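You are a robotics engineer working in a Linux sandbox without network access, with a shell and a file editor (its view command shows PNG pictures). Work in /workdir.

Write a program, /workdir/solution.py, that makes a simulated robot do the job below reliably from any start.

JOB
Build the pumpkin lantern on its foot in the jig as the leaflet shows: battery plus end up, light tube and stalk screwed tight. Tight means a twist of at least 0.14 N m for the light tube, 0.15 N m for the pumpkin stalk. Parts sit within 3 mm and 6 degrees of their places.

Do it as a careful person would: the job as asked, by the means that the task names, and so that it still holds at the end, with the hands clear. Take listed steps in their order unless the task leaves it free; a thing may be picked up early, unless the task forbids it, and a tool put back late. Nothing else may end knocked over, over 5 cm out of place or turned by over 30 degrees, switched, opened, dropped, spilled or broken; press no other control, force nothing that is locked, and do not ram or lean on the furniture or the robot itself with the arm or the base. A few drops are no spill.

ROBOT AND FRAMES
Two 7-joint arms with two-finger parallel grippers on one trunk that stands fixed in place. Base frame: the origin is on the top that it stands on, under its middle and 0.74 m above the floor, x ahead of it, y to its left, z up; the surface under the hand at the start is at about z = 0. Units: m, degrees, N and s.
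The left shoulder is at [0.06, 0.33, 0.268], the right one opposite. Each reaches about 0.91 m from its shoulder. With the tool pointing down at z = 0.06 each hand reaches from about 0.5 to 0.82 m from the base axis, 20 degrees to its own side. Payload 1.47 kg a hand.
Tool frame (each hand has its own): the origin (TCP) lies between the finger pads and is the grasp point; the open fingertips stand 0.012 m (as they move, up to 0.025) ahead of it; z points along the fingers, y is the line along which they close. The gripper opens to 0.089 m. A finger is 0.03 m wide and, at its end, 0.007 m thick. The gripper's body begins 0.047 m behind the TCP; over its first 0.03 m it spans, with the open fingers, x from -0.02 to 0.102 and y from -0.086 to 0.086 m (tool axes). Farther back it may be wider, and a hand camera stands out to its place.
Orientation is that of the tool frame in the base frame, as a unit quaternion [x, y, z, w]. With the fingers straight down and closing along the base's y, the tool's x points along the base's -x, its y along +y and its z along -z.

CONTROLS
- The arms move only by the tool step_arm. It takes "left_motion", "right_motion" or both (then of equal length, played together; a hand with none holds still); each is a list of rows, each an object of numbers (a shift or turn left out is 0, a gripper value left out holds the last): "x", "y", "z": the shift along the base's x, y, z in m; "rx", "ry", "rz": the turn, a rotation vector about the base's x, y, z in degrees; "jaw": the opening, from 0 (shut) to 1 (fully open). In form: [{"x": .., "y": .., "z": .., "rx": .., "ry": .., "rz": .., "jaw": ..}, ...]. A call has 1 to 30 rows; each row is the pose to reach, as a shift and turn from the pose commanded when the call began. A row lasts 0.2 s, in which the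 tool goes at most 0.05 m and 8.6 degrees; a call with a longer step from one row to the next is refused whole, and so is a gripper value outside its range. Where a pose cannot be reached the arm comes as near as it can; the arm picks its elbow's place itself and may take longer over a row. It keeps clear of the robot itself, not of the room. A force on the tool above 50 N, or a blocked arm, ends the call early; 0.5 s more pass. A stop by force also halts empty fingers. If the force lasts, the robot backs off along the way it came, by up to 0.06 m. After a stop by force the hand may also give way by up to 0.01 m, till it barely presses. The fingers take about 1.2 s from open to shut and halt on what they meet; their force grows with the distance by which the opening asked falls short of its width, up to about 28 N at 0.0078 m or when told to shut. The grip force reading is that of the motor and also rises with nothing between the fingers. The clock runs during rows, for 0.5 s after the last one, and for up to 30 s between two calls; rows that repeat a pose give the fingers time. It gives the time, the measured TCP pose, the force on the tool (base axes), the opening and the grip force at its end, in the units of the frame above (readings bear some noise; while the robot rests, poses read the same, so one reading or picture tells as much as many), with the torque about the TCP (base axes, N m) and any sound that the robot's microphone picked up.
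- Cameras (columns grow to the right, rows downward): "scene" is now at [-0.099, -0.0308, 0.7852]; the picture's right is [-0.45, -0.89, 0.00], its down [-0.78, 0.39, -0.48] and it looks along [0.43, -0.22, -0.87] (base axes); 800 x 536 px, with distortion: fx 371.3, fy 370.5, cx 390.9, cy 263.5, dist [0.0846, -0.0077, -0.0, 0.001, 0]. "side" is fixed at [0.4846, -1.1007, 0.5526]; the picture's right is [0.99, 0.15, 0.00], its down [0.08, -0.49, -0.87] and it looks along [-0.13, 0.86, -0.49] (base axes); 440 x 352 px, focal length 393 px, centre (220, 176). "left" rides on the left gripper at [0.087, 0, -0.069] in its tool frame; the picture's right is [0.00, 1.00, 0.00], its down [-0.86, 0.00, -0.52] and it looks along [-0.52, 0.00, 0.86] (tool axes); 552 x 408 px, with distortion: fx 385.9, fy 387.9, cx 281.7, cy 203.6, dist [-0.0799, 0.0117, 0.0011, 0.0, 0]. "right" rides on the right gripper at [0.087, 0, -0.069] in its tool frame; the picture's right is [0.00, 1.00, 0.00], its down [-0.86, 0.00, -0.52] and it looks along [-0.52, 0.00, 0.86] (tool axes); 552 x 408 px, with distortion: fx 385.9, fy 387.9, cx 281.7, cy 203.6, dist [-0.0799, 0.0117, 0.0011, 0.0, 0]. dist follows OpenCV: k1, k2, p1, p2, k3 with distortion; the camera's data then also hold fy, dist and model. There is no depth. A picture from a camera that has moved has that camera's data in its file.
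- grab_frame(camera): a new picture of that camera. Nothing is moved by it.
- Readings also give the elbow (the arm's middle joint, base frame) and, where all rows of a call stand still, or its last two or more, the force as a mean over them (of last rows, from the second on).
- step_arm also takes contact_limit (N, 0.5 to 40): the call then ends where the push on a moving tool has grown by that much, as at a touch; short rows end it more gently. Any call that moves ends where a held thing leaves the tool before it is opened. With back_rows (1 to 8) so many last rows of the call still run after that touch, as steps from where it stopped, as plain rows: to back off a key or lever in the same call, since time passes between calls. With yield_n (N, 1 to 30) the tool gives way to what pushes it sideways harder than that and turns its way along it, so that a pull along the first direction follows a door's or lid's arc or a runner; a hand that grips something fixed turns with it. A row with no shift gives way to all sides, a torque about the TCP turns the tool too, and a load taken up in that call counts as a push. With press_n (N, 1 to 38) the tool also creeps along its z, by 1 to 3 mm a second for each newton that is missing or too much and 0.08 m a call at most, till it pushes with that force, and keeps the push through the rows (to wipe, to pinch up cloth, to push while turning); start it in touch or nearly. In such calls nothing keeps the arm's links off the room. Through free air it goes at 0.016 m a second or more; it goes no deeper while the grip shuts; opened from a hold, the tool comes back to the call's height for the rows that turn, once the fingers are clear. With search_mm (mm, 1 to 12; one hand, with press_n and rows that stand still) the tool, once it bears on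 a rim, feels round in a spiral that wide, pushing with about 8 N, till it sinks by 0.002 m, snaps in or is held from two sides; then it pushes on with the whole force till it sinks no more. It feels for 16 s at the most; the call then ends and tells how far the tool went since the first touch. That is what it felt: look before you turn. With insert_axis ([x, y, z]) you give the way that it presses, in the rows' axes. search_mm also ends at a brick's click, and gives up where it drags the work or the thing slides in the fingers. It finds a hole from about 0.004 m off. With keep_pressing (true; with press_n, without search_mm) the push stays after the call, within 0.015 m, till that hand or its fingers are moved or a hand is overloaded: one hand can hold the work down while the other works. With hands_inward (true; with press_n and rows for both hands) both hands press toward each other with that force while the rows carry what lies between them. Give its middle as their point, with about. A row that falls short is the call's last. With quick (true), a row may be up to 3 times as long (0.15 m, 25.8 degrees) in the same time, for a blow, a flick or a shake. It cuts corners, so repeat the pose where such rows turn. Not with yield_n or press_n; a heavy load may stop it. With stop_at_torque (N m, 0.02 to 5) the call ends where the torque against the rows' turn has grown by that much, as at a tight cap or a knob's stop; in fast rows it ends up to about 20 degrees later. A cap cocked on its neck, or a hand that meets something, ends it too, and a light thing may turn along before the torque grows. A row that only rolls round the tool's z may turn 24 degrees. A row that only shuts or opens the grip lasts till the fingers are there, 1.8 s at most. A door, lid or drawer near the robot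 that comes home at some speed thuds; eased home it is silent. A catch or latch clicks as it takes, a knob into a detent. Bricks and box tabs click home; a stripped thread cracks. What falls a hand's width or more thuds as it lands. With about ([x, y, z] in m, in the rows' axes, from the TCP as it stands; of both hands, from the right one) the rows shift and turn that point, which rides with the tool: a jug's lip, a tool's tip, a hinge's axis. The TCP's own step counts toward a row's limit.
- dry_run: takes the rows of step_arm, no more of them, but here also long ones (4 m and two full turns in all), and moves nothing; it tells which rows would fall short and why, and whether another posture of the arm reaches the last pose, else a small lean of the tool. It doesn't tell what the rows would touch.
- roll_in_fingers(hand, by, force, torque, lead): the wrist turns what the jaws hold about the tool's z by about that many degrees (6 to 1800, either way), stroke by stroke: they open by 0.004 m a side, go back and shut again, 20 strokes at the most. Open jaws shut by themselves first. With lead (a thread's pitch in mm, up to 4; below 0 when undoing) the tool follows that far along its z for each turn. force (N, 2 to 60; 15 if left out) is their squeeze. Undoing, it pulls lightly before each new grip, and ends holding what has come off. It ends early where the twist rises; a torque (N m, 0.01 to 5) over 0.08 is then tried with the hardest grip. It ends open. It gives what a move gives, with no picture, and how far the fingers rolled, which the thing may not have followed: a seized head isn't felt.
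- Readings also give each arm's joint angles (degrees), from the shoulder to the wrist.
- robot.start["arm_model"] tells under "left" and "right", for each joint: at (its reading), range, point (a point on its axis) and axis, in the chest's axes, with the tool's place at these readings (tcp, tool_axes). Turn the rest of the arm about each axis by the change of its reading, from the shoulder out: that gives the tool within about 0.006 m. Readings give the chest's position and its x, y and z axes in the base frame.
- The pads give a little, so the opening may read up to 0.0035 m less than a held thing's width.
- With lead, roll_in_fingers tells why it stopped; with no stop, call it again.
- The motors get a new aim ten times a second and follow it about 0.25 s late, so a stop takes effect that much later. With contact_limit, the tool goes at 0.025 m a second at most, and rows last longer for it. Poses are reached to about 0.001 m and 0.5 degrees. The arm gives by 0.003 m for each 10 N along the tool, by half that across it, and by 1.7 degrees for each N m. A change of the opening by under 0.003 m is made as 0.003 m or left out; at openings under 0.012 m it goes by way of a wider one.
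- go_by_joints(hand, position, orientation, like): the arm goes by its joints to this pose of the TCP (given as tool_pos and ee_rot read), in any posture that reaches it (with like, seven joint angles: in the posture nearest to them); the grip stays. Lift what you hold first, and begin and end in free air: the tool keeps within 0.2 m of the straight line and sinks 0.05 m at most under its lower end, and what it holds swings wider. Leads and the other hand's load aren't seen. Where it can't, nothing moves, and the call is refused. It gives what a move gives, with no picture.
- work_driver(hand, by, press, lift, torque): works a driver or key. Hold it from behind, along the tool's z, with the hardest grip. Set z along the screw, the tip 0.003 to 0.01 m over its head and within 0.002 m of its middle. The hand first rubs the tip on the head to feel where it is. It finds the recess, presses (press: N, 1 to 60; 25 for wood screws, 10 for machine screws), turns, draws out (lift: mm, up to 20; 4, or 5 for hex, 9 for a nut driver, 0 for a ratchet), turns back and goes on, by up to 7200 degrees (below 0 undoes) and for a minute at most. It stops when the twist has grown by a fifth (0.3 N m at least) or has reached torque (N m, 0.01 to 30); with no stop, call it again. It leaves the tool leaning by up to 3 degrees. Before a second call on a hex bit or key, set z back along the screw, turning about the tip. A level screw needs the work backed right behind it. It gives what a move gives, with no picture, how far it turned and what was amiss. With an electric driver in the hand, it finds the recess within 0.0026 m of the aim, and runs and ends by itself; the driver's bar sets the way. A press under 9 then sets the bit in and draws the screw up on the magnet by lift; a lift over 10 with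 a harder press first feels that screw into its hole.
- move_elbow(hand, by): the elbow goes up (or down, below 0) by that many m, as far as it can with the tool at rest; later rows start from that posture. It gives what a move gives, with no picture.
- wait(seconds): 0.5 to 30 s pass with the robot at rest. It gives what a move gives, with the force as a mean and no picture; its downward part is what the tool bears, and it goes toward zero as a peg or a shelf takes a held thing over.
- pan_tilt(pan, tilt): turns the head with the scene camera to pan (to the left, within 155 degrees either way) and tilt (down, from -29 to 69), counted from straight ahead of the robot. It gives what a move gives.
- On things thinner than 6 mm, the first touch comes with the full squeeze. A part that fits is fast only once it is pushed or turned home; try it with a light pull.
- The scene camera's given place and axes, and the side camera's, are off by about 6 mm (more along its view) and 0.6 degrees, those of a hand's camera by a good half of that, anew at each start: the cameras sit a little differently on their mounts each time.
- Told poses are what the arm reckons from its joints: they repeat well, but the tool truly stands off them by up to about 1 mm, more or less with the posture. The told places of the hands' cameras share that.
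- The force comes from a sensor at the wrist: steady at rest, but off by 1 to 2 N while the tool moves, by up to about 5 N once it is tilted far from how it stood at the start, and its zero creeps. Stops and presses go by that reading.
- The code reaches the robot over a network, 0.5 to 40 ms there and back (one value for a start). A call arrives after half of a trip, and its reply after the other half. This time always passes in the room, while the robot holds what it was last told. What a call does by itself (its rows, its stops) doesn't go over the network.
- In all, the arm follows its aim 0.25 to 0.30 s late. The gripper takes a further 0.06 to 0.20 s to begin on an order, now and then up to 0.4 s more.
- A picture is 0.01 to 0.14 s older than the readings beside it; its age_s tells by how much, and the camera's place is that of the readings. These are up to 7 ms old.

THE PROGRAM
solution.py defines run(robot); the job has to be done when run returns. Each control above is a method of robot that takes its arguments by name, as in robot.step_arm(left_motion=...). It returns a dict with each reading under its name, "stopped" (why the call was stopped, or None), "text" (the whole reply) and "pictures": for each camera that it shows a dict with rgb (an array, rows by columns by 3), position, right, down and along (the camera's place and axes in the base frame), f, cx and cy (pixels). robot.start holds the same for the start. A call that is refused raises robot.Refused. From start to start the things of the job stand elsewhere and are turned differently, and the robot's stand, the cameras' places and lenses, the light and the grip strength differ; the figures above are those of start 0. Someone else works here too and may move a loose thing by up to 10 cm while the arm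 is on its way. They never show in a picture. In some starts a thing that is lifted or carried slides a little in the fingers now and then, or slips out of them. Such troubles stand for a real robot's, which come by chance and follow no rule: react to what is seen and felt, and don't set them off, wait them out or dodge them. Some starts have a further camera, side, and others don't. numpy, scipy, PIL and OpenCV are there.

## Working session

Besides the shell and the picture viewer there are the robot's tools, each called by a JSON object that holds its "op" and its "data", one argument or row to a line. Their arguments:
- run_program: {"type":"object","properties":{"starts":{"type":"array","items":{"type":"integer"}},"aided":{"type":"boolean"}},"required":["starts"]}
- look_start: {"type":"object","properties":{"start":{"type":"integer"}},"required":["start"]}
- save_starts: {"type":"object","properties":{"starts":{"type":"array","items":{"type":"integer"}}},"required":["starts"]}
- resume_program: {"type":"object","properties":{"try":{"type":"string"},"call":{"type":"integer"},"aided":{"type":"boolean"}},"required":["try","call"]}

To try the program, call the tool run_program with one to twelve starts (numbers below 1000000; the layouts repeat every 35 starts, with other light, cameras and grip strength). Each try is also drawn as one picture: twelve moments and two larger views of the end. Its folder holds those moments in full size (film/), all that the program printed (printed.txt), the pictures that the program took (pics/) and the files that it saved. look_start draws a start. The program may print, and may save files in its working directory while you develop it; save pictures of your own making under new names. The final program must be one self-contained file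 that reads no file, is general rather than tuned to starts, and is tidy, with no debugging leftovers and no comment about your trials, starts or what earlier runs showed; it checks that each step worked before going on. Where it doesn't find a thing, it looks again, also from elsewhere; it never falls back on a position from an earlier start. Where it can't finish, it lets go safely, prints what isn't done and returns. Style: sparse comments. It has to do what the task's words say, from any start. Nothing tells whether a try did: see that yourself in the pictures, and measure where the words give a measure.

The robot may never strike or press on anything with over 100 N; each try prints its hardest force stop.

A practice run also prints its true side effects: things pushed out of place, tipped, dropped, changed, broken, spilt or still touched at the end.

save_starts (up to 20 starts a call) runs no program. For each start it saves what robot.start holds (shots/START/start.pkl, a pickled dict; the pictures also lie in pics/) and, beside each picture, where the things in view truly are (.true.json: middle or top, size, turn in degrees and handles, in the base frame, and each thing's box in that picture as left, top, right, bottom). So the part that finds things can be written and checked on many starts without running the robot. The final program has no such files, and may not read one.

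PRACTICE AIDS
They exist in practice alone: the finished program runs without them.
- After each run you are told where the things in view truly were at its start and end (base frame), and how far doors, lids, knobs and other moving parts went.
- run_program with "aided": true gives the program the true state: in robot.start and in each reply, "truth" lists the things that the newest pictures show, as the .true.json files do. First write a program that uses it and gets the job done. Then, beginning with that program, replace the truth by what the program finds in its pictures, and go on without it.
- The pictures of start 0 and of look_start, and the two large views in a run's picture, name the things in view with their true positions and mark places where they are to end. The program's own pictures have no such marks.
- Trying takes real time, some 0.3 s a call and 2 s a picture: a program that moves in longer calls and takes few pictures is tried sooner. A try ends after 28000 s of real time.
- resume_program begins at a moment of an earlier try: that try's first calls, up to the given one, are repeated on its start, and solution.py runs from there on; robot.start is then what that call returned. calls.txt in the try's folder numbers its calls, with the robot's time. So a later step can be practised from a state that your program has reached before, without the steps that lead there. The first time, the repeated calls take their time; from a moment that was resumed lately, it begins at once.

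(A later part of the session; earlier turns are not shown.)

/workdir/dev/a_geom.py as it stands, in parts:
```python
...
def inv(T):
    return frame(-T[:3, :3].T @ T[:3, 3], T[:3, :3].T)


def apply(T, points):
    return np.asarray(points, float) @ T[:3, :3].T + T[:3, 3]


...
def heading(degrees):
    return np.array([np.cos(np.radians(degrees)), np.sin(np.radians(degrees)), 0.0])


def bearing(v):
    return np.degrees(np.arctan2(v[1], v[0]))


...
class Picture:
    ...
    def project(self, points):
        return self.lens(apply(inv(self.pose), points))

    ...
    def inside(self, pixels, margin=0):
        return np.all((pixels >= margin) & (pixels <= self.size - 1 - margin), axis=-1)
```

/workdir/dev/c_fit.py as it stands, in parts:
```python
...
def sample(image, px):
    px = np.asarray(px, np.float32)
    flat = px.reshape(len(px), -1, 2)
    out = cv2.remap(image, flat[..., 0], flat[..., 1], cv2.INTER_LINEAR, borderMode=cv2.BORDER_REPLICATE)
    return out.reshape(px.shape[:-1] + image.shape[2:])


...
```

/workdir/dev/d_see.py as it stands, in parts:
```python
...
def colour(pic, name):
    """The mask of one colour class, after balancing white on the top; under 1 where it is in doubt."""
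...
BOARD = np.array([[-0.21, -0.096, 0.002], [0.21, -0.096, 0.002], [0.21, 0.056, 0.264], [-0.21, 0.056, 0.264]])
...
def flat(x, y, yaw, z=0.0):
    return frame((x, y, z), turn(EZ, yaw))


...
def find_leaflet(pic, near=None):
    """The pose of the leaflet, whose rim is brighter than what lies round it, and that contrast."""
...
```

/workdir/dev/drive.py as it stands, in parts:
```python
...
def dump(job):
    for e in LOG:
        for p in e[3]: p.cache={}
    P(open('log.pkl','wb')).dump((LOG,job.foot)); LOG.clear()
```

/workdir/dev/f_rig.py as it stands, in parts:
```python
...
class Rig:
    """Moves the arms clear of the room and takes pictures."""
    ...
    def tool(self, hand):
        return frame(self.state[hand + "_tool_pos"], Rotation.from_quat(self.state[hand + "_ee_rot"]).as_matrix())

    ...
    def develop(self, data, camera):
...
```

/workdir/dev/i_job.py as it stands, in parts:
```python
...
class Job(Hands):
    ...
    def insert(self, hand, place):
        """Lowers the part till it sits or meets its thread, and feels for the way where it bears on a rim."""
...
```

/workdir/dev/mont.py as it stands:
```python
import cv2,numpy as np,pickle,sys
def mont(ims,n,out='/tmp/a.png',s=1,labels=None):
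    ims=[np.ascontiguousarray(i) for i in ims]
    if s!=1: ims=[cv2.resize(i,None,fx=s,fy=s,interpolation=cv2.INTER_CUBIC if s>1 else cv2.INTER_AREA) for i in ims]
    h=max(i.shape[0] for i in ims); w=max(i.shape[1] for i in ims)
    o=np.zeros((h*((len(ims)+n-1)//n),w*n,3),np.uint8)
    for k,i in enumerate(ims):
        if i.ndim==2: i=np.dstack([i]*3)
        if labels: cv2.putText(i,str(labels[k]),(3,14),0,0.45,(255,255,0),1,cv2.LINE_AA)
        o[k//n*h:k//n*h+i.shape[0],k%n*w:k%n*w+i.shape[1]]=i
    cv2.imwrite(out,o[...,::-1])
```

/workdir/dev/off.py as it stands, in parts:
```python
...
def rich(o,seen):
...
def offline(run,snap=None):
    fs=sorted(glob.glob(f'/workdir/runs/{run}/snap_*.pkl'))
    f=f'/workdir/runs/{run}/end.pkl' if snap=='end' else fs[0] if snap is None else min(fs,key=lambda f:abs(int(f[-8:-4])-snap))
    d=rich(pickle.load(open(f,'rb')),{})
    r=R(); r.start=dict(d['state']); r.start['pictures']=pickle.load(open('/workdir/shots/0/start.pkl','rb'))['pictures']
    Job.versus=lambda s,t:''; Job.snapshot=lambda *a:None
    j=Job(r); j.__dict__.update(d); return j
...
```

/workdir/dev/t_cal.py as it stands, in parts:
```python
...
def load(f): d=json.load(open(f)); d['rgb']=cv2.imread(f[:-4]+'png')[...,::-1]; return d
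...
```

```bash
cd /workdir/dev; cut -c1-260 ../runs/052_start106/log.txt | head -20; head -40 ../runs/052_start106/moves.txt | cut -c1-170; ls ../runs/052_start106 ../runs/052_start106/film; sed -n 1,75p b_arm.py
```

```text
[0] === add ['battery'] 0
[4] stopped go_by_joints stopped (right hand): the force on the tool passed its limit at 66 N (the readings are from after the stop); the commanded pose is now the measured one
[4] TROUBLE prepare the right arm stopped on its way: stopped (right hand): the force on the tool passed its limit at 66 N (the readings are from after the stop); the commanded pose is now the measured one | follow:1215 < travel:1190 < go:1224 < view:1301 < ca
[6] === add ['battery'] 0
[24] fingers 0.07480263869092446 1.0
[24] cal left 5 0.97 [ 1.41  0.03 -5.17] [ 0.24 -0.33 -0.09] [375.85 190.08  -0.16] 44.88093907325463
[45] fingers 0.053442331148922134 1.0
[45] cal right 5 0.94 [ 4.11 -1.43 -2.53] [-0.41 -0.26 -0.13] [376.81 190.48  -0.07] 44.891772149615925
[71] === add ['battery'] 11
[84] pick battery left q0.77 d1.6 a0.1 tilt0 w0.014 True [0.41 0.3  0.02] [15. 15.] | err [ 1.56 -0.01  0.13] tilt 0/0
[88] grip left 0.014 22.1
[92] held battery left ['l'] q0.91 s0.96 [ 0.31 -0.5   0.84] [-0.5  -1.47  0.01] | err [ 1.47 -0.25 -0.71] tilt 1/0
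[99] down left [ 0.46  0.67 -0.88] F [-0.2 -0.3  1. ] M [ 0.05 -0.05  0.  ] 0.014 True ['stops so far: 1, the hardest at 66 N']
[104] yaws [(' leaf', 137.0), (' tube', -142.0), (' foot', -135.0)] -135.1
[104] review [('battery', 0.83)]
[104] === add ['light tube'] 10
[119] pick light tube right q0.81 d0.7 a0.2 tilt0 w0.0078 False [0.37 0.02 0.02] [10.1 15. ] | err [ 1.86 -0.45  0.48] tilt 90/90
[125] grip right 0.0073 22.0
[140] held light tube right ['r', 'l'] q0.84 s0.78 [-0.9   0.1   2.54] [ 0.11  1.11 -0.23] | err [ 0.37 -0.93 -1.31] tilt 91/90
[159] pick light tube right q0.82 d0.1 a0.2 tilt0 w0.032 False [ 0.3  -0.16  0.02] [ 8.87 15.  ] | err [ 1.69 -0.99  0.51] tilt 90/90
2.5 go_by_joints right [-60, -25, 26, 123, 11, 81, 142] [32, -32, -10, 99, -20, 103, -148] [32, -32, -10, 99, -20, 103, -148]
3.8 go_by_joints right [-60, -25, 26, 123, 11, 81, 142] [11, -18, -4, 107, -11, 87, -148] [-15, 2, 0, 116, 4, 67, -150]
5.0 step_arm  [-60, -25, 25, 116, 10, 86, 142] [11, -17, -4, 106, -10, 88, -149] []
5.9 step_arm  [-60, -24, 24, 111, 10, 91, 143] [11, -17, -4, 106, -10, 88, -149] []
8.1 go_by_joints right [-60, -23, 24, 111, 10, 91, 143] [9, -38, 1, 135, 0, 83, -149] [10, -38, 0, 135, 0, 83, -149]
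10.5 go_by_joints left [21, -31, 1, 147, -3, 69, 148] [9, -38, 1, 135, 0, 83, -149] [21, -31, 1, 147, -3, 69, 148]
12.7 go_by_joints left [16, -41, 1, 158, 2, 62, 152] [9, -38, 1, 135, 0, 83, -149] [16, -41, 1, 158, 2, 62, 152]
15.9 go_by_joints left [16, -18, 1, 147, -1, 51, 83] [9, -38, 1, 135, 0, 83, -149] [17, -19, 0, 147, -2, 51, 84]
19.4 go_by_joints left [25, -24, -1, 154, -1, 38, 0] [9, -38, 1, 135, 0, 83, -149] [25, -24, -1, 154, -1, 39, 1]
22.9 go_by_joints left [32, -19, -1, 148, 1, 51, -83] [9, -38, 1, 135, 0, 83, -149] [32, -19, 0, 147, 1, 51, -83]
27.7 go_by_joints left [-47, -22, -2, 128, -1, 74, -82] [9, -38, 1, 135, 0, 83, -149] [-50, -22, 0, 128, 0, 74, -83]
30.5 go_by_joints right [-47, -22, -2, 128, -1, 74, -82] [58, 22, 3, 90, 2, 74, -149] [60, 22, 0, 89, 3, 74, -150]
34.0 go_by_joints right [-47, -22, -2, 128, -1, 74, -82] [61, 1, 4, 129, -10, 38, -146] [65, 1, 0, 130, -10, 38, -146]
37.1 go_by_joints right [-47, -22, -2, 128, -1, 74, -82] [63, 30, 0, 87, 1, 63, -86] [63, 30, 0, 87, 1, 63, -86]
40.6 go_by_joints right [-47, -22, -2, 128, -1, 74, -82] [58, 25, 1, 96, -1, 47, 0] [59, 25, 0, 97, 0, 47, 0]
44.2 go_by_joints right [-47, -22, -2, 128, -1, 74, -82] [55, 30, -1, 87, -1, 63, 86] [54, 30, 0, 87, -1, 63, 86]
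50.4 go_by_joints right [-47, -22, -2, 128, -1, 74, -82] [60, 23, -1, 69, -18, 92, -77] [59, 23, 0, 68, -18, 92, -77]
53.8 go_by_joints right [-47, -22, -2, 128, -1, 74, -82] [56, -37, 0, 134, 8, 86, -113] [56, -37, 0, 134, 8, 86, -113]
57.9 go_by_joints right [-47, -22, -2, 128, -1, 74, -82] [97, -4, 4, 108, 8, 71, -58] [101, -4, 0, 108, 8, 71, -57]
64.0 go_by_joints right [-47, -22, -2, 128, -1, 74, -82] [0, -51, 33, 132, 11, 116, 148] [1, -50, 32, 132, 11, 116, 149]
67.1 go_by_joints right [-47, -22, -2, 128, -1, 74, -82] [-10, -50, 0, 145, 0, 85, 148] [-10, -50, 0, 145, 0, 85, 148]
70.1 go_by_joints left [-2, 4, 8, 97, 7, 83, -116] [-10, -50, 0, 145, 0, 85, 148] [5, 4, 0, 97, 8, 83, -117]
76.6 go_by_joints left [4, -14, 1, 144, 2, 53, -149] [-10, -50, 0, 145, 0, 85, 148] [5, -14, 0, 144, 2, 53, -149]
80.8 step_arm  [4, -14, 0, 144, 2, 53, -149] [-10, -50, 0, 145, 0, 85, 148] []
82.0 go_by_joints left [6, -11, 0, 150, 0, 41, -127] [-10, -50, 0, 145, 0, 85, 148] [6, -11, 0, 150, 0, 42, -127]
83.0 step_arm  [6, -8, -1, 151, 0, 38, -126] [-10, -50, 0, 145, 0, 85, 148] []
85.3 step_arm  [6, -7, -1, 152, 0, 35, -127] [-10, -50, 0, 145, 0, 85, 148] []
87.2 step_arm  [6, -2, -1, 152, 0, 30, -127] [-10, -50, 0, 145, 0, 85, 148] []
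88.3 step_arm  [6, -2, -1, 152, 0, 30, -127] [-10, -50, 0, 145, 0, 85, 148] []
90.1 step_arm  [6, -15, -1, 148, 0, 47, -126] [-10, -50, 0, 145, 0, 85, 148] []
91.4 go_by_joints left [24, -17, 0, 150, 0, 47, -121] [-10, -50, 0, 145, 0, 85, 148] [24, -17, 0, 149, 0, 48, -121]
93.3 step_arm  [24, -17, -1, 149, 2, 48, -123] [-10, -50, 0, 145, 0, 85, 148] []
95.8 step_arm  [24, -10, -1, 152, 2, 39, -124] [-10, -50, 0, 145, 0, 85, 148] []
98.6 step_arm  [24, -4, -1, 153, 3, 31, -124] [-10, -50, 0, 145, 0, 85, 148] []
100.0 step_arm  [24, -4, -1, 153, 3, 31, -124] [-10, -50, 0, 145, 0, 85, 148] []
101.4 step_arm  [24, -13, -1, 151, 2, 42, -124] [-10, -50, 0, 145, 0, 85, 148] []
103.0 go_by_joints left [23, -14, -1, 142, 6, 62, -155] [-10, -50, 0, 145, 0, 85, 148] [23, -14, 0, 142, 6, 62, -155]
107.7 go_by_joints left [-29, -22, -1, 128, -1, 74, -154] [-10, -50, 0, 145, 0, 85, 148] [-30, -22, 0, 128, 0, 74, -155]
110.7 go_by_joints right [-29, -22, -1, 128, -1, 74, -154] [42, 4, 8, 128, -4, 46, 44] [49, 4, 0, 128, -3, 47, 43]
114.7 step_arm  [-29, -22, -1, 128, -1, 74, -154] [42, 4, 8, 128, -3, 46, 44] []
../runs/052_start106:
calls.txt
end.pkl
film
film.png
log.txt
moves.txt
pics
printed.txt
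snap_0004.pkl
snap_0499.pkl
snap_0773.pkl
solution.py
step_0000.pkl
step_0006.pkl
step_0071.pkl
step_0104.pkl
step_0325.pkl
step_0371.pkl
step_0423.pkl
step_0482.pkl
step_0500.pkl
step_0551.pkl
step_0602.pkl
step_0661.pkl
step_0693.pkl
step_0760.pkl
step_0773.pkl
step_0987.pkl

../runs/052_start106/film:
00_0s.png
01_37s.png
02_77s.png
03_124s.png
04_178s.png
05_342s.png
06_480s.png
07_701s.png
08_757s.png
09_934s.png
10_974s.png
11_1014s.png
from a_geom import *
#<<<


# ---------------------------------------------------------------- arm model

# Spheres round the links: link, centre from the shoulder with the arm straight up, radius.
LINK_SPHERES = np.array([
    [0, 0, 0, -0.245, 0.066], [0, 0, 0, -0.18, 0.056], [0, 0, 0, -0.12, 0.056],
    [1, 0, 0, -0.06, 0.058], [1, 0, 0.005, 0, 0.066],
    [2, 0, 0.075, 0, 0.066], [2, 0, 0.07, 0.06, 0.06], [2, 0, 0.035, 0.12, 0.06], [2, 0, 0, 0.18, 0.054],
    [3, 0.015, 0, 0.235, 0.054], [3, 0.0525, 0, 0.293, 0.06],
    [4, 0.0525, -0.07, 0.293, 0.058], [4, 0.01, -0.06, 0.33, 0.056], [4, -0.025, -0.035, 0.37, 0.056],
    [4, -0.025, 0, 0.39, 0.052], [4, -0.025, 0, 0.44, 0.048],
    [5, -0.025, 0, 0.49, 0.048], [5, -0.025, -0.025, 0.54, 0.048], [5, -0.025, -0.045, 0.59, 0.044],
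    [5, -0.025, -0.045, 0.6355, 0.046],
    [6, -0.025, 0.01, 0.6355, 0.048], [6, -0.065, 0, 0.645, 0.046], [6, -0.101, 0, 0.62, 0.048],
    [6, -0.101, 0, 0.675, 0.046]])
OPEN = 0.089


def finger_reach(width):
    """How far the fingertips stand ahead of the TCP at this opening."""
    return np.sqrt(0.055 ** 2 - (width / 2 - 0.009) ** 2) - 0.030


def hand_boxes(width):
    """Lower and upper corners of boxes round the gripper in the tool frame; the fingertips come first."""
    tip, half = finger_reach(width), width / 2
    side = [([-0.015, half, tip - 0.03], [0.015, half + 0.0075, tip]),
            ([-0.017, half - 0.002, tip - 0.068], [0.017, half + 0.021, tip - 0.03]),
            ([-0.012, 0.02, -0.095], [0.012, 0.054 + 0.74 * half, tip - 0.062])]
    boxes = []
    for lo, hi in side:
        boxes += [(lo, hi), ([lo[0], -hi[1], lo[2]], [hi[0], -lo[1], hi[2]])]
    boxes += [([-0.027, -0.052, -0.10], [0.027, 0.052, -0.047]), ([-0.038, -0.052, -0.19], [0.038, 0.052, -0.10]),
              ([-0.058, -0.018, -0.123], [-0.03, 0.018, -0.083]), ([0.068, -0.016, -0.102], [0.104, 0.016, -0.066]),
              ([0.03, -0.01, -0.13], [0.075, 0.01, -0.09])]
    return np.array(boxes)


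class Arm:
    """Forward and inverse kinematics, for many joint vectors (radians) at once."""

    def __init__(self, model, chest):
        points, spin = np.array(model["point"]) + chest, unit(model["axis"])
        T, self.points, self.spin = np.eye(4), [], []
        for p, a, at in zip(points, spin, model["at"]):
            self.points.append(apply(T, p))
            self.spin.append(T[:3, :3] @ a)
            R = turn(a, -at)
            T = T @ frame(p - R @ p, R)
        self.points, self.spin = np.array(self.points), np.array(self.spin)
        self.rest = T @ frame(np.array(model["tcp"]) + chest, np.array(model["tool_axes"]).T)
        self.shoulder = self.points[0]
        self.low, self.high = np.radians(np.array(model["range"]) + [4, -4]).T
        self.low[1] = np.radians(-54)
        self.cross = np.array([np.cross(np.eye(3), a) for a in self.spin])
        self.link = LINK_SPHERES[:, 0].astype(int)
        self.centres = LINK_SPHERES[:, 1:4] * [1, -np.sign(self.shoulder[1]), 1] + self.shoulder
        self.radii = LINK_SPHERES[:, 4]

    def links(self, q):
        s, c = np.sin(q)[..., None, None], np.cos(q)[..., None, None]
        R = np.eye(3) + s * self.cross + (1 - c) * (self.cross @ self.cross)
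        step = np.zeros(q.shape + (4, 4))
        step[..., :3, :3], step[..., 3, 3] = R, 1
        step[..., :3, 3] = self.points - (R @ self.points[..., None])[..., 0]
        out = np.empty((len(q), 8, 4, 4))
        out[:, 0] = np.eye(4)
        for i in range(7):
            out[:, i + 1] = out[:, i] @ step[:, i]
        return out

    def tool(self, q):
```

```bash
cd /workdir/dev; cat > /tmp/t2.py <<'EOF'
import sys; sys.path.insert(0,'/workdir/dev')
from off import *
import json
np.set_printoptions(precision=3,suppress=True,linewidth=170)
j=offline('052_start106',4)
print(j.leaflet[:3,3],bearing(j.leaflet[:3,0]),j.tool('right')[:3,3], j.tones)
fs=sorted(glob.glob('/workdir/runs/052_start106/pics/*scene.png')); print(fs[:4]); ims=[]
for f in fs[:2]:
    d=json.load(open(f[:-3]+'json')); d['rgb']=cv2.imread(f)[...,::-1].copy()
    j.tones={}
    if f==fs[0]:
        s=pickle.load(open('/workdir/runs/052_start106/step_0000.pkl','rb')); j.state.update(rich(s,{})['state'])
    else:
        s=pickle.load(open('/workdir/runs/052_start106/step_0006.pkl','rb')); j.state.update(rich(s,{})['state'])
    p=j.develop(d,'scene'); pose,c=find_leaflet(p); print(pose,c,p.tone, find_leaflet(p,np.array([0.602,-0.052,-134])))
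    im=p.rgb.astype(np.uint8).copy()
    cv2.drawContours(im,cv2.findContours(p.hidden,cv2.RETR_LIST,cv2.CHAIN_APPROX_NONE)[0],-1,(160,0,160))
    cv2.polylines(im,[p.project(apply(flat(*pose),BOARD)).astype(np.int32)],True,(0,255,255)); ims.append(im)
cv2.imwrite('/tmp/a.png',np.vstack(ims)[...,::-1])
EOF
python3 /tmp/t2.py
```

```text
[ 0.697 -0.223  0.   ] -31.0 [ 0.458 -0.33   0.41 ] {'scene': [array([116.525, 110.   , 101.149])]}
['/workdir/runs/052_start106/pics/000_scene.png', '/workdir/runs/052_start106/pics/001_scene.png', '/workdir/runs/052_start106/pics/007_scene.png', '/workdir/runs/052_start106/pics/176_scene.png']
[  0.697  -0.223 -31.   ] 0.066752344 [116.535 110.    101.161] (array([   0.597,   -0.061, -134.5  ]), np.float32(0.07579181))
[   0.677    0.011 -138.   ] 0.04629727 [117.607 111.    102.069] (array([   0.551,   -0.033, -114.5  ]), np.float32(0.023849905))
```

View /tmp/a.png

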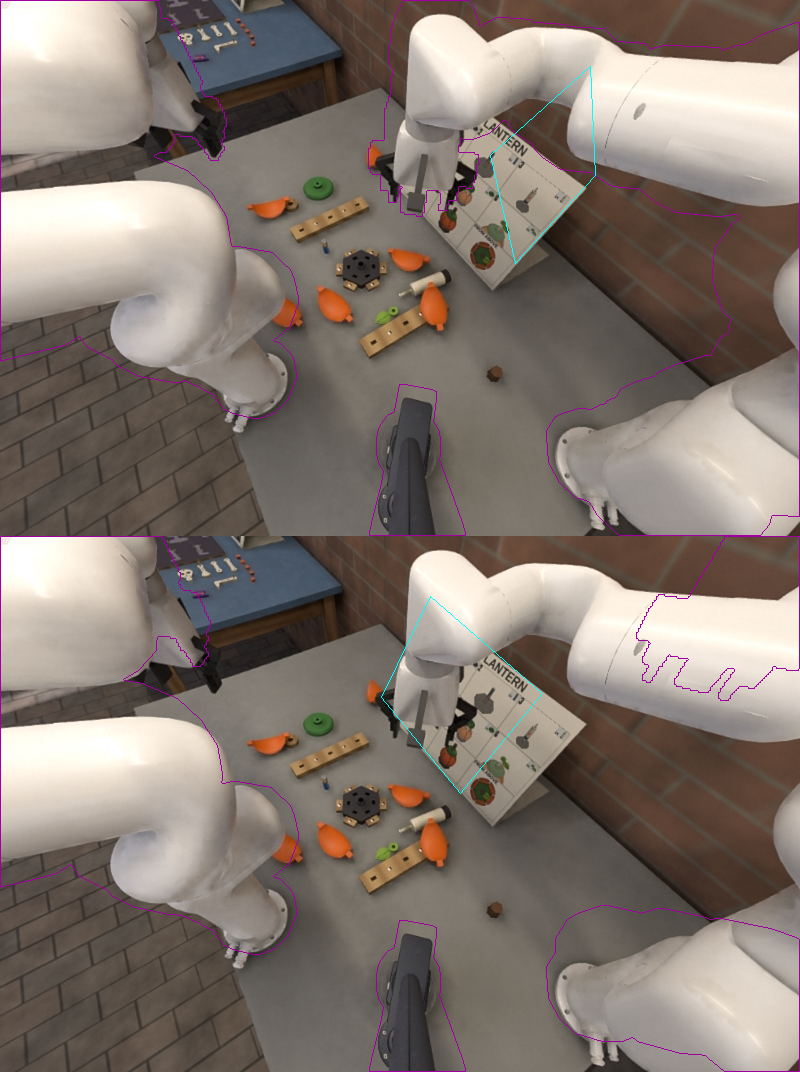

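{"op": "save_starts", "data": {
  "starts": [1000,1001,1002,1003,1004,1005,1006,1007,1008,1009,1010,1011,1012,1013,1014,1015,1016,1017,1018,1019]
}}

```text
shots/1000: start.pkl, pics/000_scene.true.json, pics/000_right.true.json, pics/000_left.true.json, pics/000_side.true.json
shots/1001: start.pkl, pics/000_scene.true.json, pics/000_right.true.json, pics/000_left.true.json, pics/000_side.true.json
shots/1002: start.pkl, pics/000_scene.true.json, pics/000_right.true.json, pics/000_left.true.json, pics/000_side.true.json
shots/1003: start.pkl, pics/000_scene.true.json, pics/000_right.true.json, pics/000_left.true.json, pics/000_side.true.json
shots/1004: start.pkl, pics/000_scene.true.json, pics/000_right.true.json, pics/000_left.true.json, pics/000_side.true.json
shots/1005: start.pkl, pics/000_scene.true.json, pics/000_right.true.json, pics/000_left.true.json, pics/000_side.true.json
shots/1006: start.pkl, pics/000_scene.true.json, pics/000_right.true.json, pics/000_left.true.json, pics/000_side.true.json
shots/1007: start.pkl, pics/000_scene.true.json, pics/000_right.true.json, pics/000_left.true.json, pics/000_side.true.json
shots/1008: start.pkl, pics/000_scene.true.json, pics/000_right.true.json, pics/000_left.true.json, pics/000_side.true.json
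shots/1009: start.pkl, pics/000_scene.true.json, pics/000_right.true.json, pics/000_left.true.json, pics/000_side.true.json
shots/1010: start.pkl, pics/000_scene.true.json, pics/000_right.true.json, pics/000_left.true.json, pics/000_side.true.json
shots/1011: start.pkl, pics/000_scene.true.json, pics/000_right.true.json, pics/000_left.true.json, pics/000_side.true.json
shots/1012: start.pkl, pics/000_scene.true.json, pics/000_right.true.json, pics/000_left.true.json, pics/000_side.true.json
shots/1013: start.pkl, pics/000_scene.true.json, pics/000_right.true.json, pics/000_left.true.json, pics/000_side.true.json
shots/1014: start.pkl, pics/000_scene.true.json, pics/000_right.true.json, pics/000_left.true.json, pics/000_side.true.json
shots/1015: start.pkl, pics/000_scene.true.json, pics/000_right.true.json, pics/000_left.true.json, pics/000_side.true.json
shots/1016: start.pkl, pics/000_scene.true.json, pics/000_right.true.json, pics/000_left.true.json, pics/000_side.true.json
shots/1017: start.pkl, pics/000_scene.true.json, pics/000_right.true.json, pics/000_left.true.json, pics/000_side.true.json
shots/1018: start.pkl, pics/000_scene.true.json, pics/000_right.true.json, pics/000_left.true.json, pics/000_side.true.json
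shots/1019: start.pkl, pics/000_scene.true.json, pics/000_right.true.json, pics/000_left.true.json, pics/000_side.true.json
```

{"op": "save_starts", "data": {
  "starts": [1020,1021,1022,1023,1024,1025,1026,1027,1028,1029,1030,1031,1032,1033,1034,106,1051,1086,1121,1156]
}}

```text
shots/1020: start.pkl, pics/000_scene.true.json, pics/000_right.true.json, pics/000_left.true.json, pics/000_side.true.json
shots/1021: start.pkl, pics/000_scene.true.json, pics/000_right.true.json, pics/000_left.true.json, pics/000_side.true.json
shots/1022: start.pkl, pics/000_scene.true.json, pics/000_right.true.json, pics/000_left.true.json, pics/000_side.true.json
shots/1023: start.pkl, pics/000_scene.true.json, pics/000_right.true.json, pics/000_left.true.json, pics/000_side.true.json
shots/1024: start.pkl, pics/000_scene.true.json, pics/000_right.true.json, pics/000_left.true.json, pics/000_side.true.json
shots/1025: start.pkl, pics/000_scene.true.json, pics/000_right.true.json, pics/000_left.true.json, pics/000_side.true.json
shots/1026: start.pkl, pics/000_scene.true.json, pics/000_right.true.json, pics/000_left.true.json, pics/000_side.true.json
shots/1027: start.pkl, pics/000_scene.true.json, pics/000_right.true.json, pics/000_left.true.json, pics/000_side.true.json
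shots/1028: start.pkl, pics/000_scene.true.json, pics/000_right.true.json, pics/000_left.true.json, pics/000_side.true.json
shots/1029: start.pkl, pics/000_scene.true.json, pics/000_right.true.json, pics/000_left.true.json, pics/000_side.true.json
shots/1030: start.pkl, pics/000_scene.true.json, pics/000_right.true.json, pics/000_left.true.json, pics/000_side.true.json
shots/1031: start.pkl, pics/000_scene.true.json, pics/000_right.true.json, pics/000_left.true.json, pics/000_side.true.json
shots/1032: start.pkl, pics/000_scene.true.json, pics/000_right.true.json, pics/000_left.true.json, pics/000_side.true.json
shots/1033: start.pkl, pics/000_scene.true.json, pics/000_right.true.json, pics/000_left.true.json, pics/000_side.true.json
shots/1034: start.pkl, pics/000_scene.true.json, pics/000_right.true.json, pics/000_left.true.json, pics/000_side.true.json
shots/106: start.pkl, pics/000_scene.true.json, pics/000_right.true.json, pics/000_left.true.json, pics/000_side.true.json
shots/1051: start.pkl, pics/000_scene.true.json, pics/000_right.true.json, pics/000_left.true.json, pics/000_side.true.json
shots/1086: start.pkl, pics/000_scene.true.json, pics/000_right.true.json, pics/000_left.true.json, pics/000_side.true.json
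shots/1121: start.pkl, pics/000_scene.true.json, pics/000_right.true.json, pics/000_left.true.json, pics/000_side.true.json
shots/1156: start.pkl, pics/000_scene.true.json, pics/000_right.true.json, pics/000_left.true.json, pics/000_side.true.json
```

{"op": "save_starts", "data": {
  "starts": [2000,2001,2002,2003,2004,2005,2006,2007,2008,2009,2010,2011,2012,2013,2014,2015,2016,2017,2018,2019]
}}

```text
shots/2000: start.pkl, pics/000_scene.true.json, pics/000_right.true.json, pics/000_left.true.json, pics/000_side.true.json
shots/2001: start.pkl, pics/000_scene.true.json, pics/000_right.true.json, pics/000_left.true.json, pics/000_side.true.json
shots/2002: start.pkl, pics/000_scene.true.json, pics/000_right.true.json, pics/000_left.true.json, pics/000_side.true.json
shots/2003: start.pkl, pics/000_scene.true.json, pics/000_right.true.json, pics/000_left.true.json, pics/000_side.true.json
shots/2004: start.pkl, pics/000_scene.true.json, pics/000_right.true.json, pics/000_left.true.json, pics/000_side.true.json
shots/2005: start.pkl, pics/000_scene.true.json, pics/000_right.true.json, pics/000_left.true.json, pics/000_side.true.json
shots/2006: start.pkl, pics/000_scene.true.json, pics/000_right.true.json, pics/000_left.true.json, pics/000_side.true.json
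shots/2007: start.pkl, pics/000_scene.true.json, pics/000_right.true.json, pics/000_left.true.json, pics/000_side.true.json
shots/2008: start.pkl, pics/000_scene.true.json, pics/000_right.true.json, pics/000_left.true.json, pics/000_side.true.json
shots/2009: start.pkl, pics/000_scene.true.json, pics/000_right.true.json, pics/000_left.true.json, pics/000_side.true.json
shots/2010: start.pkl, pics/000_scene.true.json, pics/000_right.true.json, pics/000_left.true.json, pics/000_side.true.json
shots/2011: start.pkl, pics/000_scene.true.json, pics/000_right.true.json, pics/000_left.true.json, pics/000_side.true.json
shots/2012: start.pkl, pics/000_scene.true.json, pics/000_right.true.json, pics/000_left.true.json, pics/000_side.true.json
shots/2013: start.pkl, pics/000_scene.true.json, pics/000_right.true.json, pics/000_left.true.json, pics/000_side.true.json
shots/2014: start.pkl, pics/000_scene.true.json, pics/000_right.true.json, pics/000_left.true.json, pics/000_side.true.json
shots/2015: start.pkl, pics/000_scene.true.json, pics/000_right.true.json, pics/000_left.true.json, pics/000_side.true.json
shots/2016: start.pkl, pics/000_scene.true.json, pics/000_right.true.json, pics/000_left.true.json, pics/000_side.true.json
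shots/2017: start.pkl, pics/000_scene.true.json, pics/000_right.true.json, pics/000_left.true.json, pics/000_side.true.json
shots/2018: start.pkl, pics/000_scene.true.json, pics/000_right.true.json, pics/000_left.true.json, pics/000_side.true.json
shots/2019: start.pkl, pics/000_scene.true.json, pics/000_right.true.json, pics/000_left.true.json, pics/000_side.true.json
```

{"op": "save_starts", "data": {
  "starts": [2020,2021,2022,2023,2024,2025,2026,2027,2028,2029,2030,2031,2032,2033,2034,2066,2101,2136,2171,2206]
}}

```text
shots/2020: start.pkl, pics/000_scene.true.json, pics/000_right.true.json, pics/000_left.true.json, pics/000_side.true.json
shots/2021: start.pkl, pics/000_scene.true.json, pics/000_right.true.json, pics/000_left.true.json, pics/000_side.true.json
shots/2022: start.pkl, pics/000_scene.true.json, pics/000_right.true.json, pics/000_left.true.json, pics/000_side.true.json
shots/2023: start.pkl, pics/000_scene.true.json, pics/000_right.true.json, pics/000_left.true.json, pics/000_side.true.json
shots/2024: start.pkl, pics/000_scene.true.json, pics/000_right.true.json, pics/000_left.true.json, pics/000_side.true.json
shots/2025: start.pkl, pics/000_scene.true.json, pics/000_right.true.json, pics/000_left.true.json, pics/000_side.true.json
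shots/2026: start.pkl, pics/000_scene.true.json, pics/000_right.true.json, pics/000_left.true.json, pics/000_side.true.json
shots/2027: start.pkl, pics/000_scene.true.json, pics/000_right.true.json, pics/000_left.true.json, pics/000_side.true.json
shots/2028: start.pkl, pics/000_scene.true.json, pics/000_right.true.json, pics/000_left.true.json, pics/000_side.true.json
shots/2029: start.pkl, pics/000_scene.true.json, pics/000_right.true.json, pics/000_left.true.json, pics/000_side.true.json
shots/2030: start.pkl, pics/000_scene.true.json, pics/000_right.true.json, pics/000_left.true.json, pics/000_side.true.json
shots/2031: start.pkl, pics/000_scene.true.json, pics/000_right.true.json, pics/000_left.true.json, pics/000_side.true.json
shots/2032: start.pkl, pics/000_scene.true.json, pics/000_right.true.json, pics/000_left.true.json, pics/000_side.true.json
shots/2033: start.pkl, pics/000_scene.true.json, pics/000_right.true.json, pics/000_left.true.json, pics/000_side.true.json
shots/2034: start.pkl, pics/000_scene.true.json, pics/000_right.true.json, pics/000_left.true.json, pics/000_side.true.json
shots/2066: start.pkl, pics/000_scene.true.json, pics/000_right.true.json, pics/000_left.true.json, pics/000_side.true.json
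shots/2101: start.pkl, pics/000_scene.true.json, pics/000_right.true.json, pics/000_left.true.json, pics/000_side.true.json
shots/2136: start.pkl, pics/000_scene.true.json, pics/000_right.true.json, pics/000_left.true.json, pics/000_side.true.json
shots/2171: start.pkl, pics/000_scene.true.json, pics/000_right.true.json, pics/000_left.true.json, pics/000_side.true.json
shots/2206: start.pkl, pics/000_scene.true.json, pics/000_right.true.json, pics/000_left.true.json, pics/000_side.true.json
```

```bash
cd /workdir/dev; cat > /tmp/t3.py <<'EOF'
import sys,pickle,json,os,time,glob; sys.path.insert(0,'/workdir/dev')
from f_rig import *
np.set_printoptions(precision=3,suppress=True,linewidth=170)
class R: pass
out={}
for s in sorted(map(int,os.listdir('/workdir/shots'))):
    r=R(); r.start=pickle.load(open(f'/workdir/shots/{s}/start.pkl','rb')); rig=Rig(r)
    tr={t['name']:t for f in glob.glob(f'/workdir/shots/{s}/pics/000_*.true.json') for t in json.load(open(f))['things']}
    pic=rig.develop(r.start['pictures']['scene'],'scene'); t=time.time()
    b,c=find_leaflet(pic); L=tr['lantern leaflet']; t=time.time()-t
    f=tr['lantern foot']
    e=np.r_[(b[:2]-L['centre'][:2])*1000,b[2]-L['yaw']].round().astype(int)
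    rel=apply(inv(flat(*L['centre'][:2],L['yaw'])),f['centre'])
    pic.cache={}
    out[s]=(pic,np.r_[L['centre'][:2],L['yaw']],f, r.start['head pan, tilt'])
    if c<0.1 or abs(e[:2]).max()>25 or abs(e[2])>4: print(s,s%35,e,round(c,3),rel[:2],round(t,1))
pickle.dump(out,open('/tmp/leaflets.pkl','wb'))
for s in range(35):
    _,L,f,pt=out[s]; print(s,L,f['centre'][:2],f['yaw'],apply(inv(flat(*L)),f['centre'])[:2],pt)
EOF
python3 /tmp/t3.py
```

```text
12 12 [-26  15  -2] 0.111 [ 0.092 -0.307] 0.6
71 1 [11  5  0] 0.09 [-0.017 -0.332] 0.6
106 1 [  95 -171  103] 0.067 [-0.017 -0.332] 0.6
179 4 [-4  5  0] 0.096 [-0.011 -0.323] 0.8
251 6 [2 6 0] 0.097 [ 0.098 -0.323] 0.8
719 19 [ -1 -13   0] 0.072 [ 0.095 -0.296] 0.6
1006 26 [-130  -53   63] 0.028 [-0.    -0.289] 0.7
1015 0 [-25  -9   0] 0.053 [-0.002 -0.333] 0.6
1016 1 [-13   7   0] 0.075 [-0.017 -0.332] 0.6
1018 3 [-5  2  0] 0.098 [ 0.018 -0.319] 1.0
1021 6 [ 0 -2  0] 0.094 [ 0.098 -0.323] 0.7
1029 14 [ 4 11  0] 0.084 [ 0.008 -0.322] 0.6
2001 6 [ 0 -4  0] 0.088 [ 0.098 -0.323] 0.6
2014 19 [19  9  0] 0.091 [ 0.095 -0.296] 0.6
2021 26 [22  1  1] 0.091 [-0.    -0.289] 0.7
2029 34 [28  1 -2] 0.114 [-0.005 -0.296] 0.7
0 [  0.628   0.026 -49.   ] [0.375, -0.191] -45.0 [-0.002 -0.333] [-26.8, 61.0]
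1 [   0.602   -0.052 -134.   ] [0.375, 0.191] -135.0 [-0.017 -0.332] [9.5, 57.2]
2 [  0.609  -0.138 -92.   ] [0.33, -0.1] -90.0 [-0.028 -0.28 ] [-9.1, 65.0]
3 [  0.592   0.043 -46.   ] [0.375, -0.191] -45.0 [ 0.018 -0.319] [-33.9, 56.8]
4 [  0.653  -0.193 -87.   ] [0.33, -0.2] -90.0 [-0.01  -0.323] [-13.7, 64.0]
5 [  0.634   0.002 -42.   ] [0.375, -0.191] -45.0 [-0.063 -0.317] [-5.3, 64.8]
6 [  0.555   0.095 -49.   ] [0.375, -0.191] -45.0 [ 0.098 -0.323] [-13.4, 61.5]
7 [   0.6     -0.043 -132.   ] [0.304, 0.12] -135.0 [ 0.077 -0.329] [20.8, 64.6]
8 [   0.672    0.033 -133.   ] [0.375, 0.191] -135.0 [ 0.087 -0.325] [20.9, 63.1]
9 [  0.664  -0.168 -90.   ] [0.33, -0.2] -90.0 [ 0.032 -0.334] [-11.1, 62.9]
10 [   0.571   -0.06  -134.   ] [0.375, 0.191] -135.0 [-0.044 -0.315] [26.2, 62.7]
11 [  0.604   0.014 -87.   ] [0.28, -0.05] -90.0 [ 0.047 -0.327] [-3.6, 64.5]
12 [   0.649    0.024 -138.   ] [0.375, 0.191] -135.0 [ 0.092 -0.307] [13.1, 60.9]
13 [  0.631  -0.03  -93.   ] [0.33, -0.1] -90.0 [ 0.086 -0.297] [-6.6, 61.1]
14 [  0.609   0.03  -48.   ] [0.375, -0.191] -45.0 [ 0.008 -0.322] [-14.7, 62.8]
15 [  0.665  -0.057 -90.   ] [0.33, -0.1] -90.0 [ 0.043 -0.335] [-13.9, 62.5]
16 [   0.6     -0.046 -133.   ] [0.375, 0.191] -135.0 [-0.02  -0.326] [14.8, 62.5]
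17 [  0.594  -0.026 -52.   ] [0.375, -0.191] -45.0 [-0.005 -0.274] [-10.3, 62.4]
18 [  0.653   0.295 -92.   ] [0.33, 0.2] -90.0 [ 0.106 -0.319] [22.4, 59.7]
19 [  0.558   0.06  -54.   ] [0.375, -0.191] -45.0 [ 0.095 -0.296] [-21.1, 60.3]
20 [   0.586   -0.06  -139.   ] [0.375, 0.191] -135.0 [-0.005 -0.328] [11.1, 62.8]
21 [  0.522   0.064 -46.   ] [0.375, -0.191] -45.0 [ 0.081 -0.283] [-25.1, 63.7]
22 [  0.584  -0.028 -89.   ] [0.28, -0.05] -90.0 [ 0.017 -0.304] [4.5, 62.3]
23 [   0.599   -0.04  -135.   ] [0.375, 0.191] -135.0 [-0.005 -0.322] [11.3, 58.1]
24 [  0.575   0.045 -45.   ] [0.375, -0.191] -45.0 [ 0.025 -0.308] [-24.1, 62.8]
25 [   0.571   -0.065 -134.   ] [0.375, 0.191] -135.0 [-0.048 -0.319] [13.4, 60.7]
26 [  0.619   0.2   -90.   ] [0.33, 0.2] -90.0 [-0.    -0.289] [11.6, 62.2]
27 [   0.679    0.048 -133.   ] [0.375, 0.191] -135.0 [ 0.103 -0.32 ] [21.7, 60.5]
28 [   0.618   -0.017 -137.   ] [0.375, 0.191] -135.0 [ 0.036 -0.318] [19.1, 59.7]
29 [   0.632    0.007 -126.   ] [0.375, 0.191] -135.0 [ 0.002 -0.316] [11.9, 59.8]
30 [  0.623  -0.167 -91.   ] [0.33, -0.1] -90.0 [-0.062 -0.294] [-9.3, 60.1]
31 [  0.636  -0.115 -91.   ] [0.33, -0.1] -90.0 [-0.01  -0.306] [-2.6, 60.8]
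32 [  0.605   0.003 -47.   ] [0.375, -0.191] -45.0 [-0.015 -0.301] [-15.8, 62.2]
33 [   0.57     0.035 -138.   ] [0.304, 0.191] -135.0 [ 0.093 -0.294] [19.2, 65.6]
34 [  0.517   0.086 -45.   ] [0.304, -0.12] -45.0 [-0.005 -0.296] [-19.8, 68.0]
```

```bash
cd /workdir/dev; cat > /tmp/t4.py <<'EOF'
import sys,pickle,json,os,time,glob; sys.path.insert(0,'/workdir/dev')
from f_rig import *
from mont import mont
D=pickle.load(open('/tmp/leaflets.pkl','rb')); ims=[]
for s in map(int,sys.argv[1:]):
    p,L,f,_=D[s]; im=p.rgb.astype(np.uint8).copy()
    cv2.drawContours(im,cv2.findContours(p.hidden,cv2.RETR_LIST,cv2.CHAIN_APPROX_NONE)[0],-1,(160,0,160))
    cv2.polylines(im,[p.project(apply(flat(*L),BOARD)).astype(np.int32)],True,(0,255,0))
    cv2.polylines(im,[p.project(apply(flat(*find_leaflet(p)[0]),BOARD)).astype(np.int32)],True,(0,255,255))
    ims.append(cv2.resize(im,None,fx=0.62,fy=0.62,interpolation=cv2.INTER_AREA))
cv2.imwrite('/tmp/a.png',np.vstack([np.hstack(ims[i:i+3]) for i in range(0,len(ims),3)])[...,::-1])
EOF
python3 /tmp/t4.py 1006 1015 719 1016 1029 12
```

```text
(no output)
```

View /tmp/a.png

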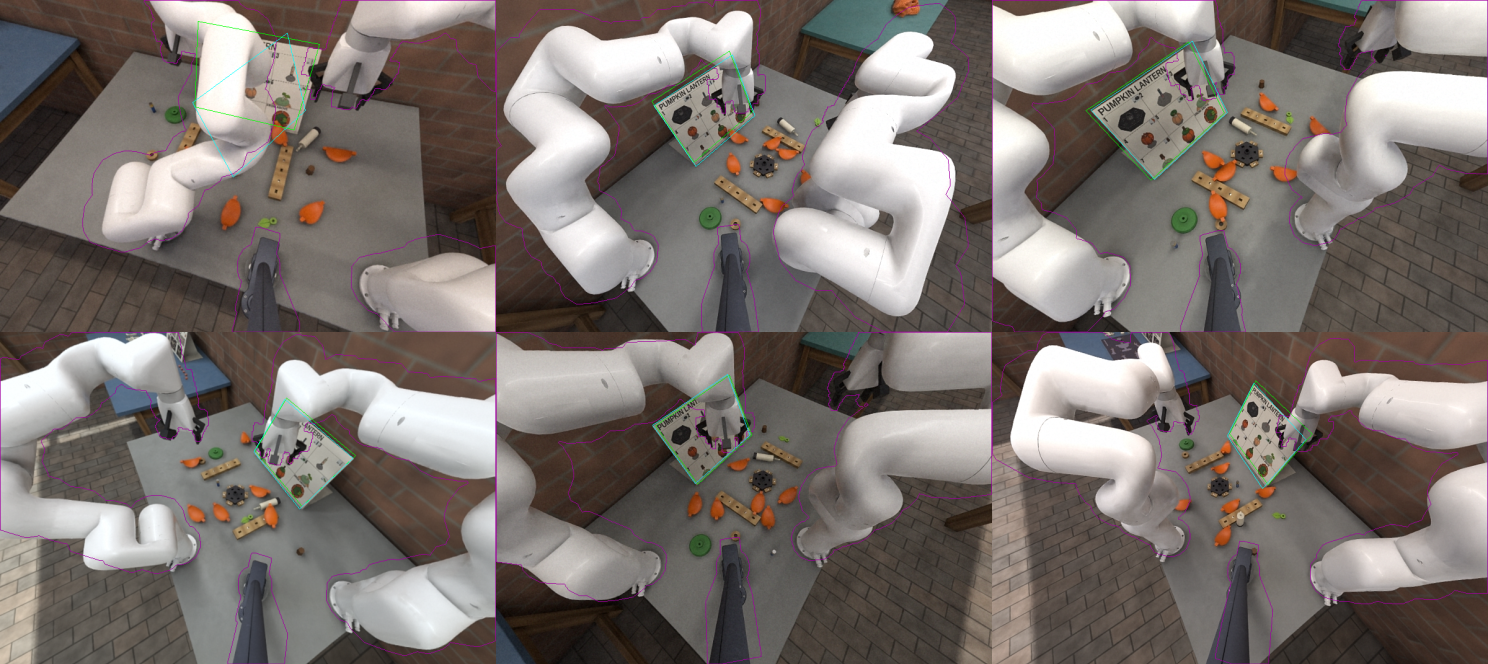

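```bash
cd /workdir/dev; cat > /tmp/t5.py <<'EOF'
import sys,pickle,json,os,time,glob; sys.path.insert(0,'/workdir/dev')
from f_rig import *
np.set_printoptions(precision=3,suppress=True,linewidth=170)
D=pickle.load(open('/tmp/leaflets.pkl','rb'))
rows=[]
for s,(p,L,f,_) in D.items():
    colour(p,'black'); h,sa,v=p.cache['hsv']; T=flat(L[0],L[1],f['yaw'])
    o=[]
    for ys,xs in (((0.2,0.3,0.4),np.r_[-0.7:-0.3:0.03,0.3:0.7:0.03]),((-0.5,-0.3,-0.1,0),np.r_[-0.5:-0.3:0.03,0.3:0.5:0.03]),((-0.6,-0.4,-0.2),(-1,-0.95,0.95,1))):
        px=p.project(apply(T,[(x,y,0) for x in xs for y in ys])); k=p.inside(px,2)&(sample(p.hidden,px)==0)
        o+=[np.median(sample(c,px)[k]) if k.sum()>3 else np.nan for c in (h,sa,v)]
    rows.append(o)
rows=np.array(rows)
print('wall hsv | table hsv | floor hsv'); print(np.nanpercentile(rows,[0,5,50,95,100],axis=0))
EOF
python3 /tmp/t5.py; sed -n 1,60p c_fit.py
```

```text
wall hsv | table hsv | floor hsv
[[ 16.071   0.138   0.497  88.458   0.005   0.896  15.281   0.086   0.382]
 [ 17.381   0.226   0.563 127.276   0.007   0.946  19.448   0.086   0.404]
 [ 18.929   0.319   0.687 200.093   0.011   1.005  76.488   0.268   0.581]
 [ 21.654   0.347   0.777 221.185   0.017   1.057 216.501   0.417   1.019]
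 [ 23.239   0.36    0.818 229.708   0.019   1.085 217.038   0.469   1.053]]
from b_arm import *
#<<<


# ---------------------------------------------------------------- fitting models to pictures

class Shape:
    """A solid made of lofts; each loft is a stack of convex rings (stations, points, 3)."""

    def __init__(self, lofts):
        self.vertices = np.vstack([loft.reshape(-1, 3) for loft in lofts])
        self.slices, faces, first = [], [], 0
        for loft in lofts:
            n, m = loft.shape[:2]
            index = first + np.arange(n * m).reshape(n, m)
            self.slices += [index[i:i + 2].ravel() for i in range(n - 1)]
            after = np.roll(index, -1, 1)
            faces += list(np.stack([index[:-1], after[:-1], after[1:], index[1:]], -1).reshape(-1, 4))
            faces += [index[0, ::-1], index[-1]]
            first += n * m
        self.normals = unit([np.cross(self.vertices[f], self.vertices[np.roll(f, -1)]).sum(0) for f in faces])
        sides = {}
        for k, f in enumerate(faces):
            for a, b in zip(f, np.roll(f, -1)):
                sides.setdefault((min(a, b), max(a, b)), []).append(k)
        self.edges, self.sides = np.array(list(sides)), np.array(list(sides.values()))
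        self.faces = faces

    def surface(self, step):
        """Points about a step apart on the surface, with their normals."""
        points, normals = [], []
        for face, normal in zip(self.faces, self.normals):
            corners = self.vertices[face]
            n = int(np.ptp(corners, axis=0).max() / step) + 1
            u, v = (g.reshape(-1, 1, 1) for g in np.meshgrid(*[(np.arange(n) + 0.5) / n] * 2))
            rim = corners + u * (np.roll(corners, -1, 0) - corners)
            points.append((rim + v ** 2 * (corners.mean(0) - rim)).reshape(-1, 3))
            normals.append(np.tile(normal, (len(points[-1]), 1)))
        points, normals = np.vstack(points), np.vstack(normals)
        keep = spread(points, step)
        return points[keep], normals[keep]

    def mask(self, pic, T, scale=1):
        local = apply(inv(pic.pose) @ T, self.vertices)
        out = np.zeros(pic.size[::-1] * scale, np.uint8)
        if local[:, 2].min() > 0.01:
            px = np.round(((pic.lens(local) + 0.5) * scale - 0.5) * 16).astype(np.int32)
            for s in self.slices:
                cv2.fillConvexPoly(out, cv2.convexHull(px[s]), 1, shift=4)
        return out

    def outline(self, pic, T, step=0.002):
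        """Points on the outer contour in the shape's frame, and their outward normals in the picture."""
        eye = apply(inv(T), pic.pose[:3, 3])
        a, b = self.vertices[self.edges].transpose(1, 0, 2)
        facing = np.einsum("esk,ek->es", self.normals[self.sides], eye - (a + b) / 2) > 0
        rim = np.flatnonzero(facing[:, 0] != facing[:, 1])
        count = np.maximum(1, np.round(np.linalg.norm(b - a, axis=1)[rim] / step)).astype(int)
        share = ((np.arange(count.sum()) - np.repeat(count.cumsum() - count, count) + 0.5) / np.repeat(count, count))[:, None]
        rim = np.repeat(rim, count)
```

```bash
cd /workdir/dev; cat > /tmp/t5.py <<'EOF'
import sys,pickle,json,os,time,glob; sys.path.insert(0,'/workdir/dev')
from f_rig import *
np.set_printoptions(precision=3,suppress=True,linewidth=170)
D=pickle.load(open('/tmp/leaflets.pkl','rb'))
def walls(pic):
    colour(pic,'black'); h,s,v=pic.cache['hsv']
    top=((s<0.1)&(v>0.6)).astype(np.float32); brick=((s>0.2)&(h>8)&(h<30)&(v<1.1)).astype(np.float32)
    ground=cv2.copyMakeBorder(((top-brick)*(pic.hidden==0))[1:-1,1:-1],1,1,1,1,cv2.BORDER_CONSTANT,value=0)
    ds=np.arange(0.2,1.2,0.01); found=[]
    for a in range(-70,71,2):
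        g=sample(ground,pic.project(ds[:,None,None]*heading(a)+np.arange(-0.9,0.9,0.02)[:,None]*heading(a+90)))
        before=np.maximum(g,0); after=-g
        for k in range(20,len(ds)-25):
            found.append((0.5*before[k-4:k].sum(1).mean()+0.5*after[k:k+4].sum(1).mean()-0.5*np.maximum(after[k-4:k],0).sum(1).mean()+0.5*after[k:k+25].sum(1).mean()+0.5*g[k-20:k].sum(1).mean(),a,ds[k]))
    return np.array(found)
res=[]
for s,(p,L,f,_) in D.items():
    t=time.time(); w=walls(p); b=w[w[:,0].argmax()]; n=f['yaw']+90
    other=w[abs(w[:,1]-b[1])>20]; o=other[other[:,0].argmax()]
    res.append((s,b[0],b[1]-n,b[2]-heading(b[1])[:2]@L[:2],b[0]-o[0],o[1]-n))
res=np.array(res); print(time.time()-t); print(np.percentile(res,[0,5,50,95,100],axis=0)); print(res[np.argsort(res[:,4])[:8]]); print(res[np.argsort(-abs(res[:,2]))[:8]])
EOF
python3 /tmp/t5.py
```

```text
0.30297136306762695
[[   0.      31.824  -95.       0.024    0.085 -111.   ]
 [   6.7     34.554  -25.       0.12     0.348  -52.6  ]
 [1011.      43.409    0.       0.158    6.793   17.   ]
 [2032.3     58.022   75.7      0.556   26.219  101.   ]
 [2206.      73.065  101.       0.674   35.238  103.   ]]
[[   4.      41.236    0.       0.147    0.085   22.   ]
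 [1006.      33.825   70.       0.54     0.099    0.   ]
 [1051.      35.896    7.       0.104    0.159  -25.   ]
 [ 106.      31.824  101.       0.646    0.196  -23.   ]
 [ 719.      33.749   -9.       0.363    0.233   17.   ]
 [1033.      35.232    8.       0.062    0.303  -22.   ]
 [1026.      41.035    0.       0.146    0.347  -42.   ]
 [  34.      38.57   -95.       0.674    0.348   25.   ]]
[[ 106.      31.824  101.       0.646    0.196  -23.   ]
 [2066.      35.752  101.       0.636    3.791  -23.   ]
 [1016.      38.285   99.       0.618    0.348  -19.   ]
 [1022.      45.43    95.       0.587    1.428    1.   ]
 [  34.      38.57   -95.       0.674    0.348   25.   ]
 [ 287.      46.557   93.       0.56     0.523   -1.   ]
 [2002.      54.91    91.       0.554    9.655    1.   ]
 [   7.      53.135   89.       0.528    9.997    1.   ]]
```

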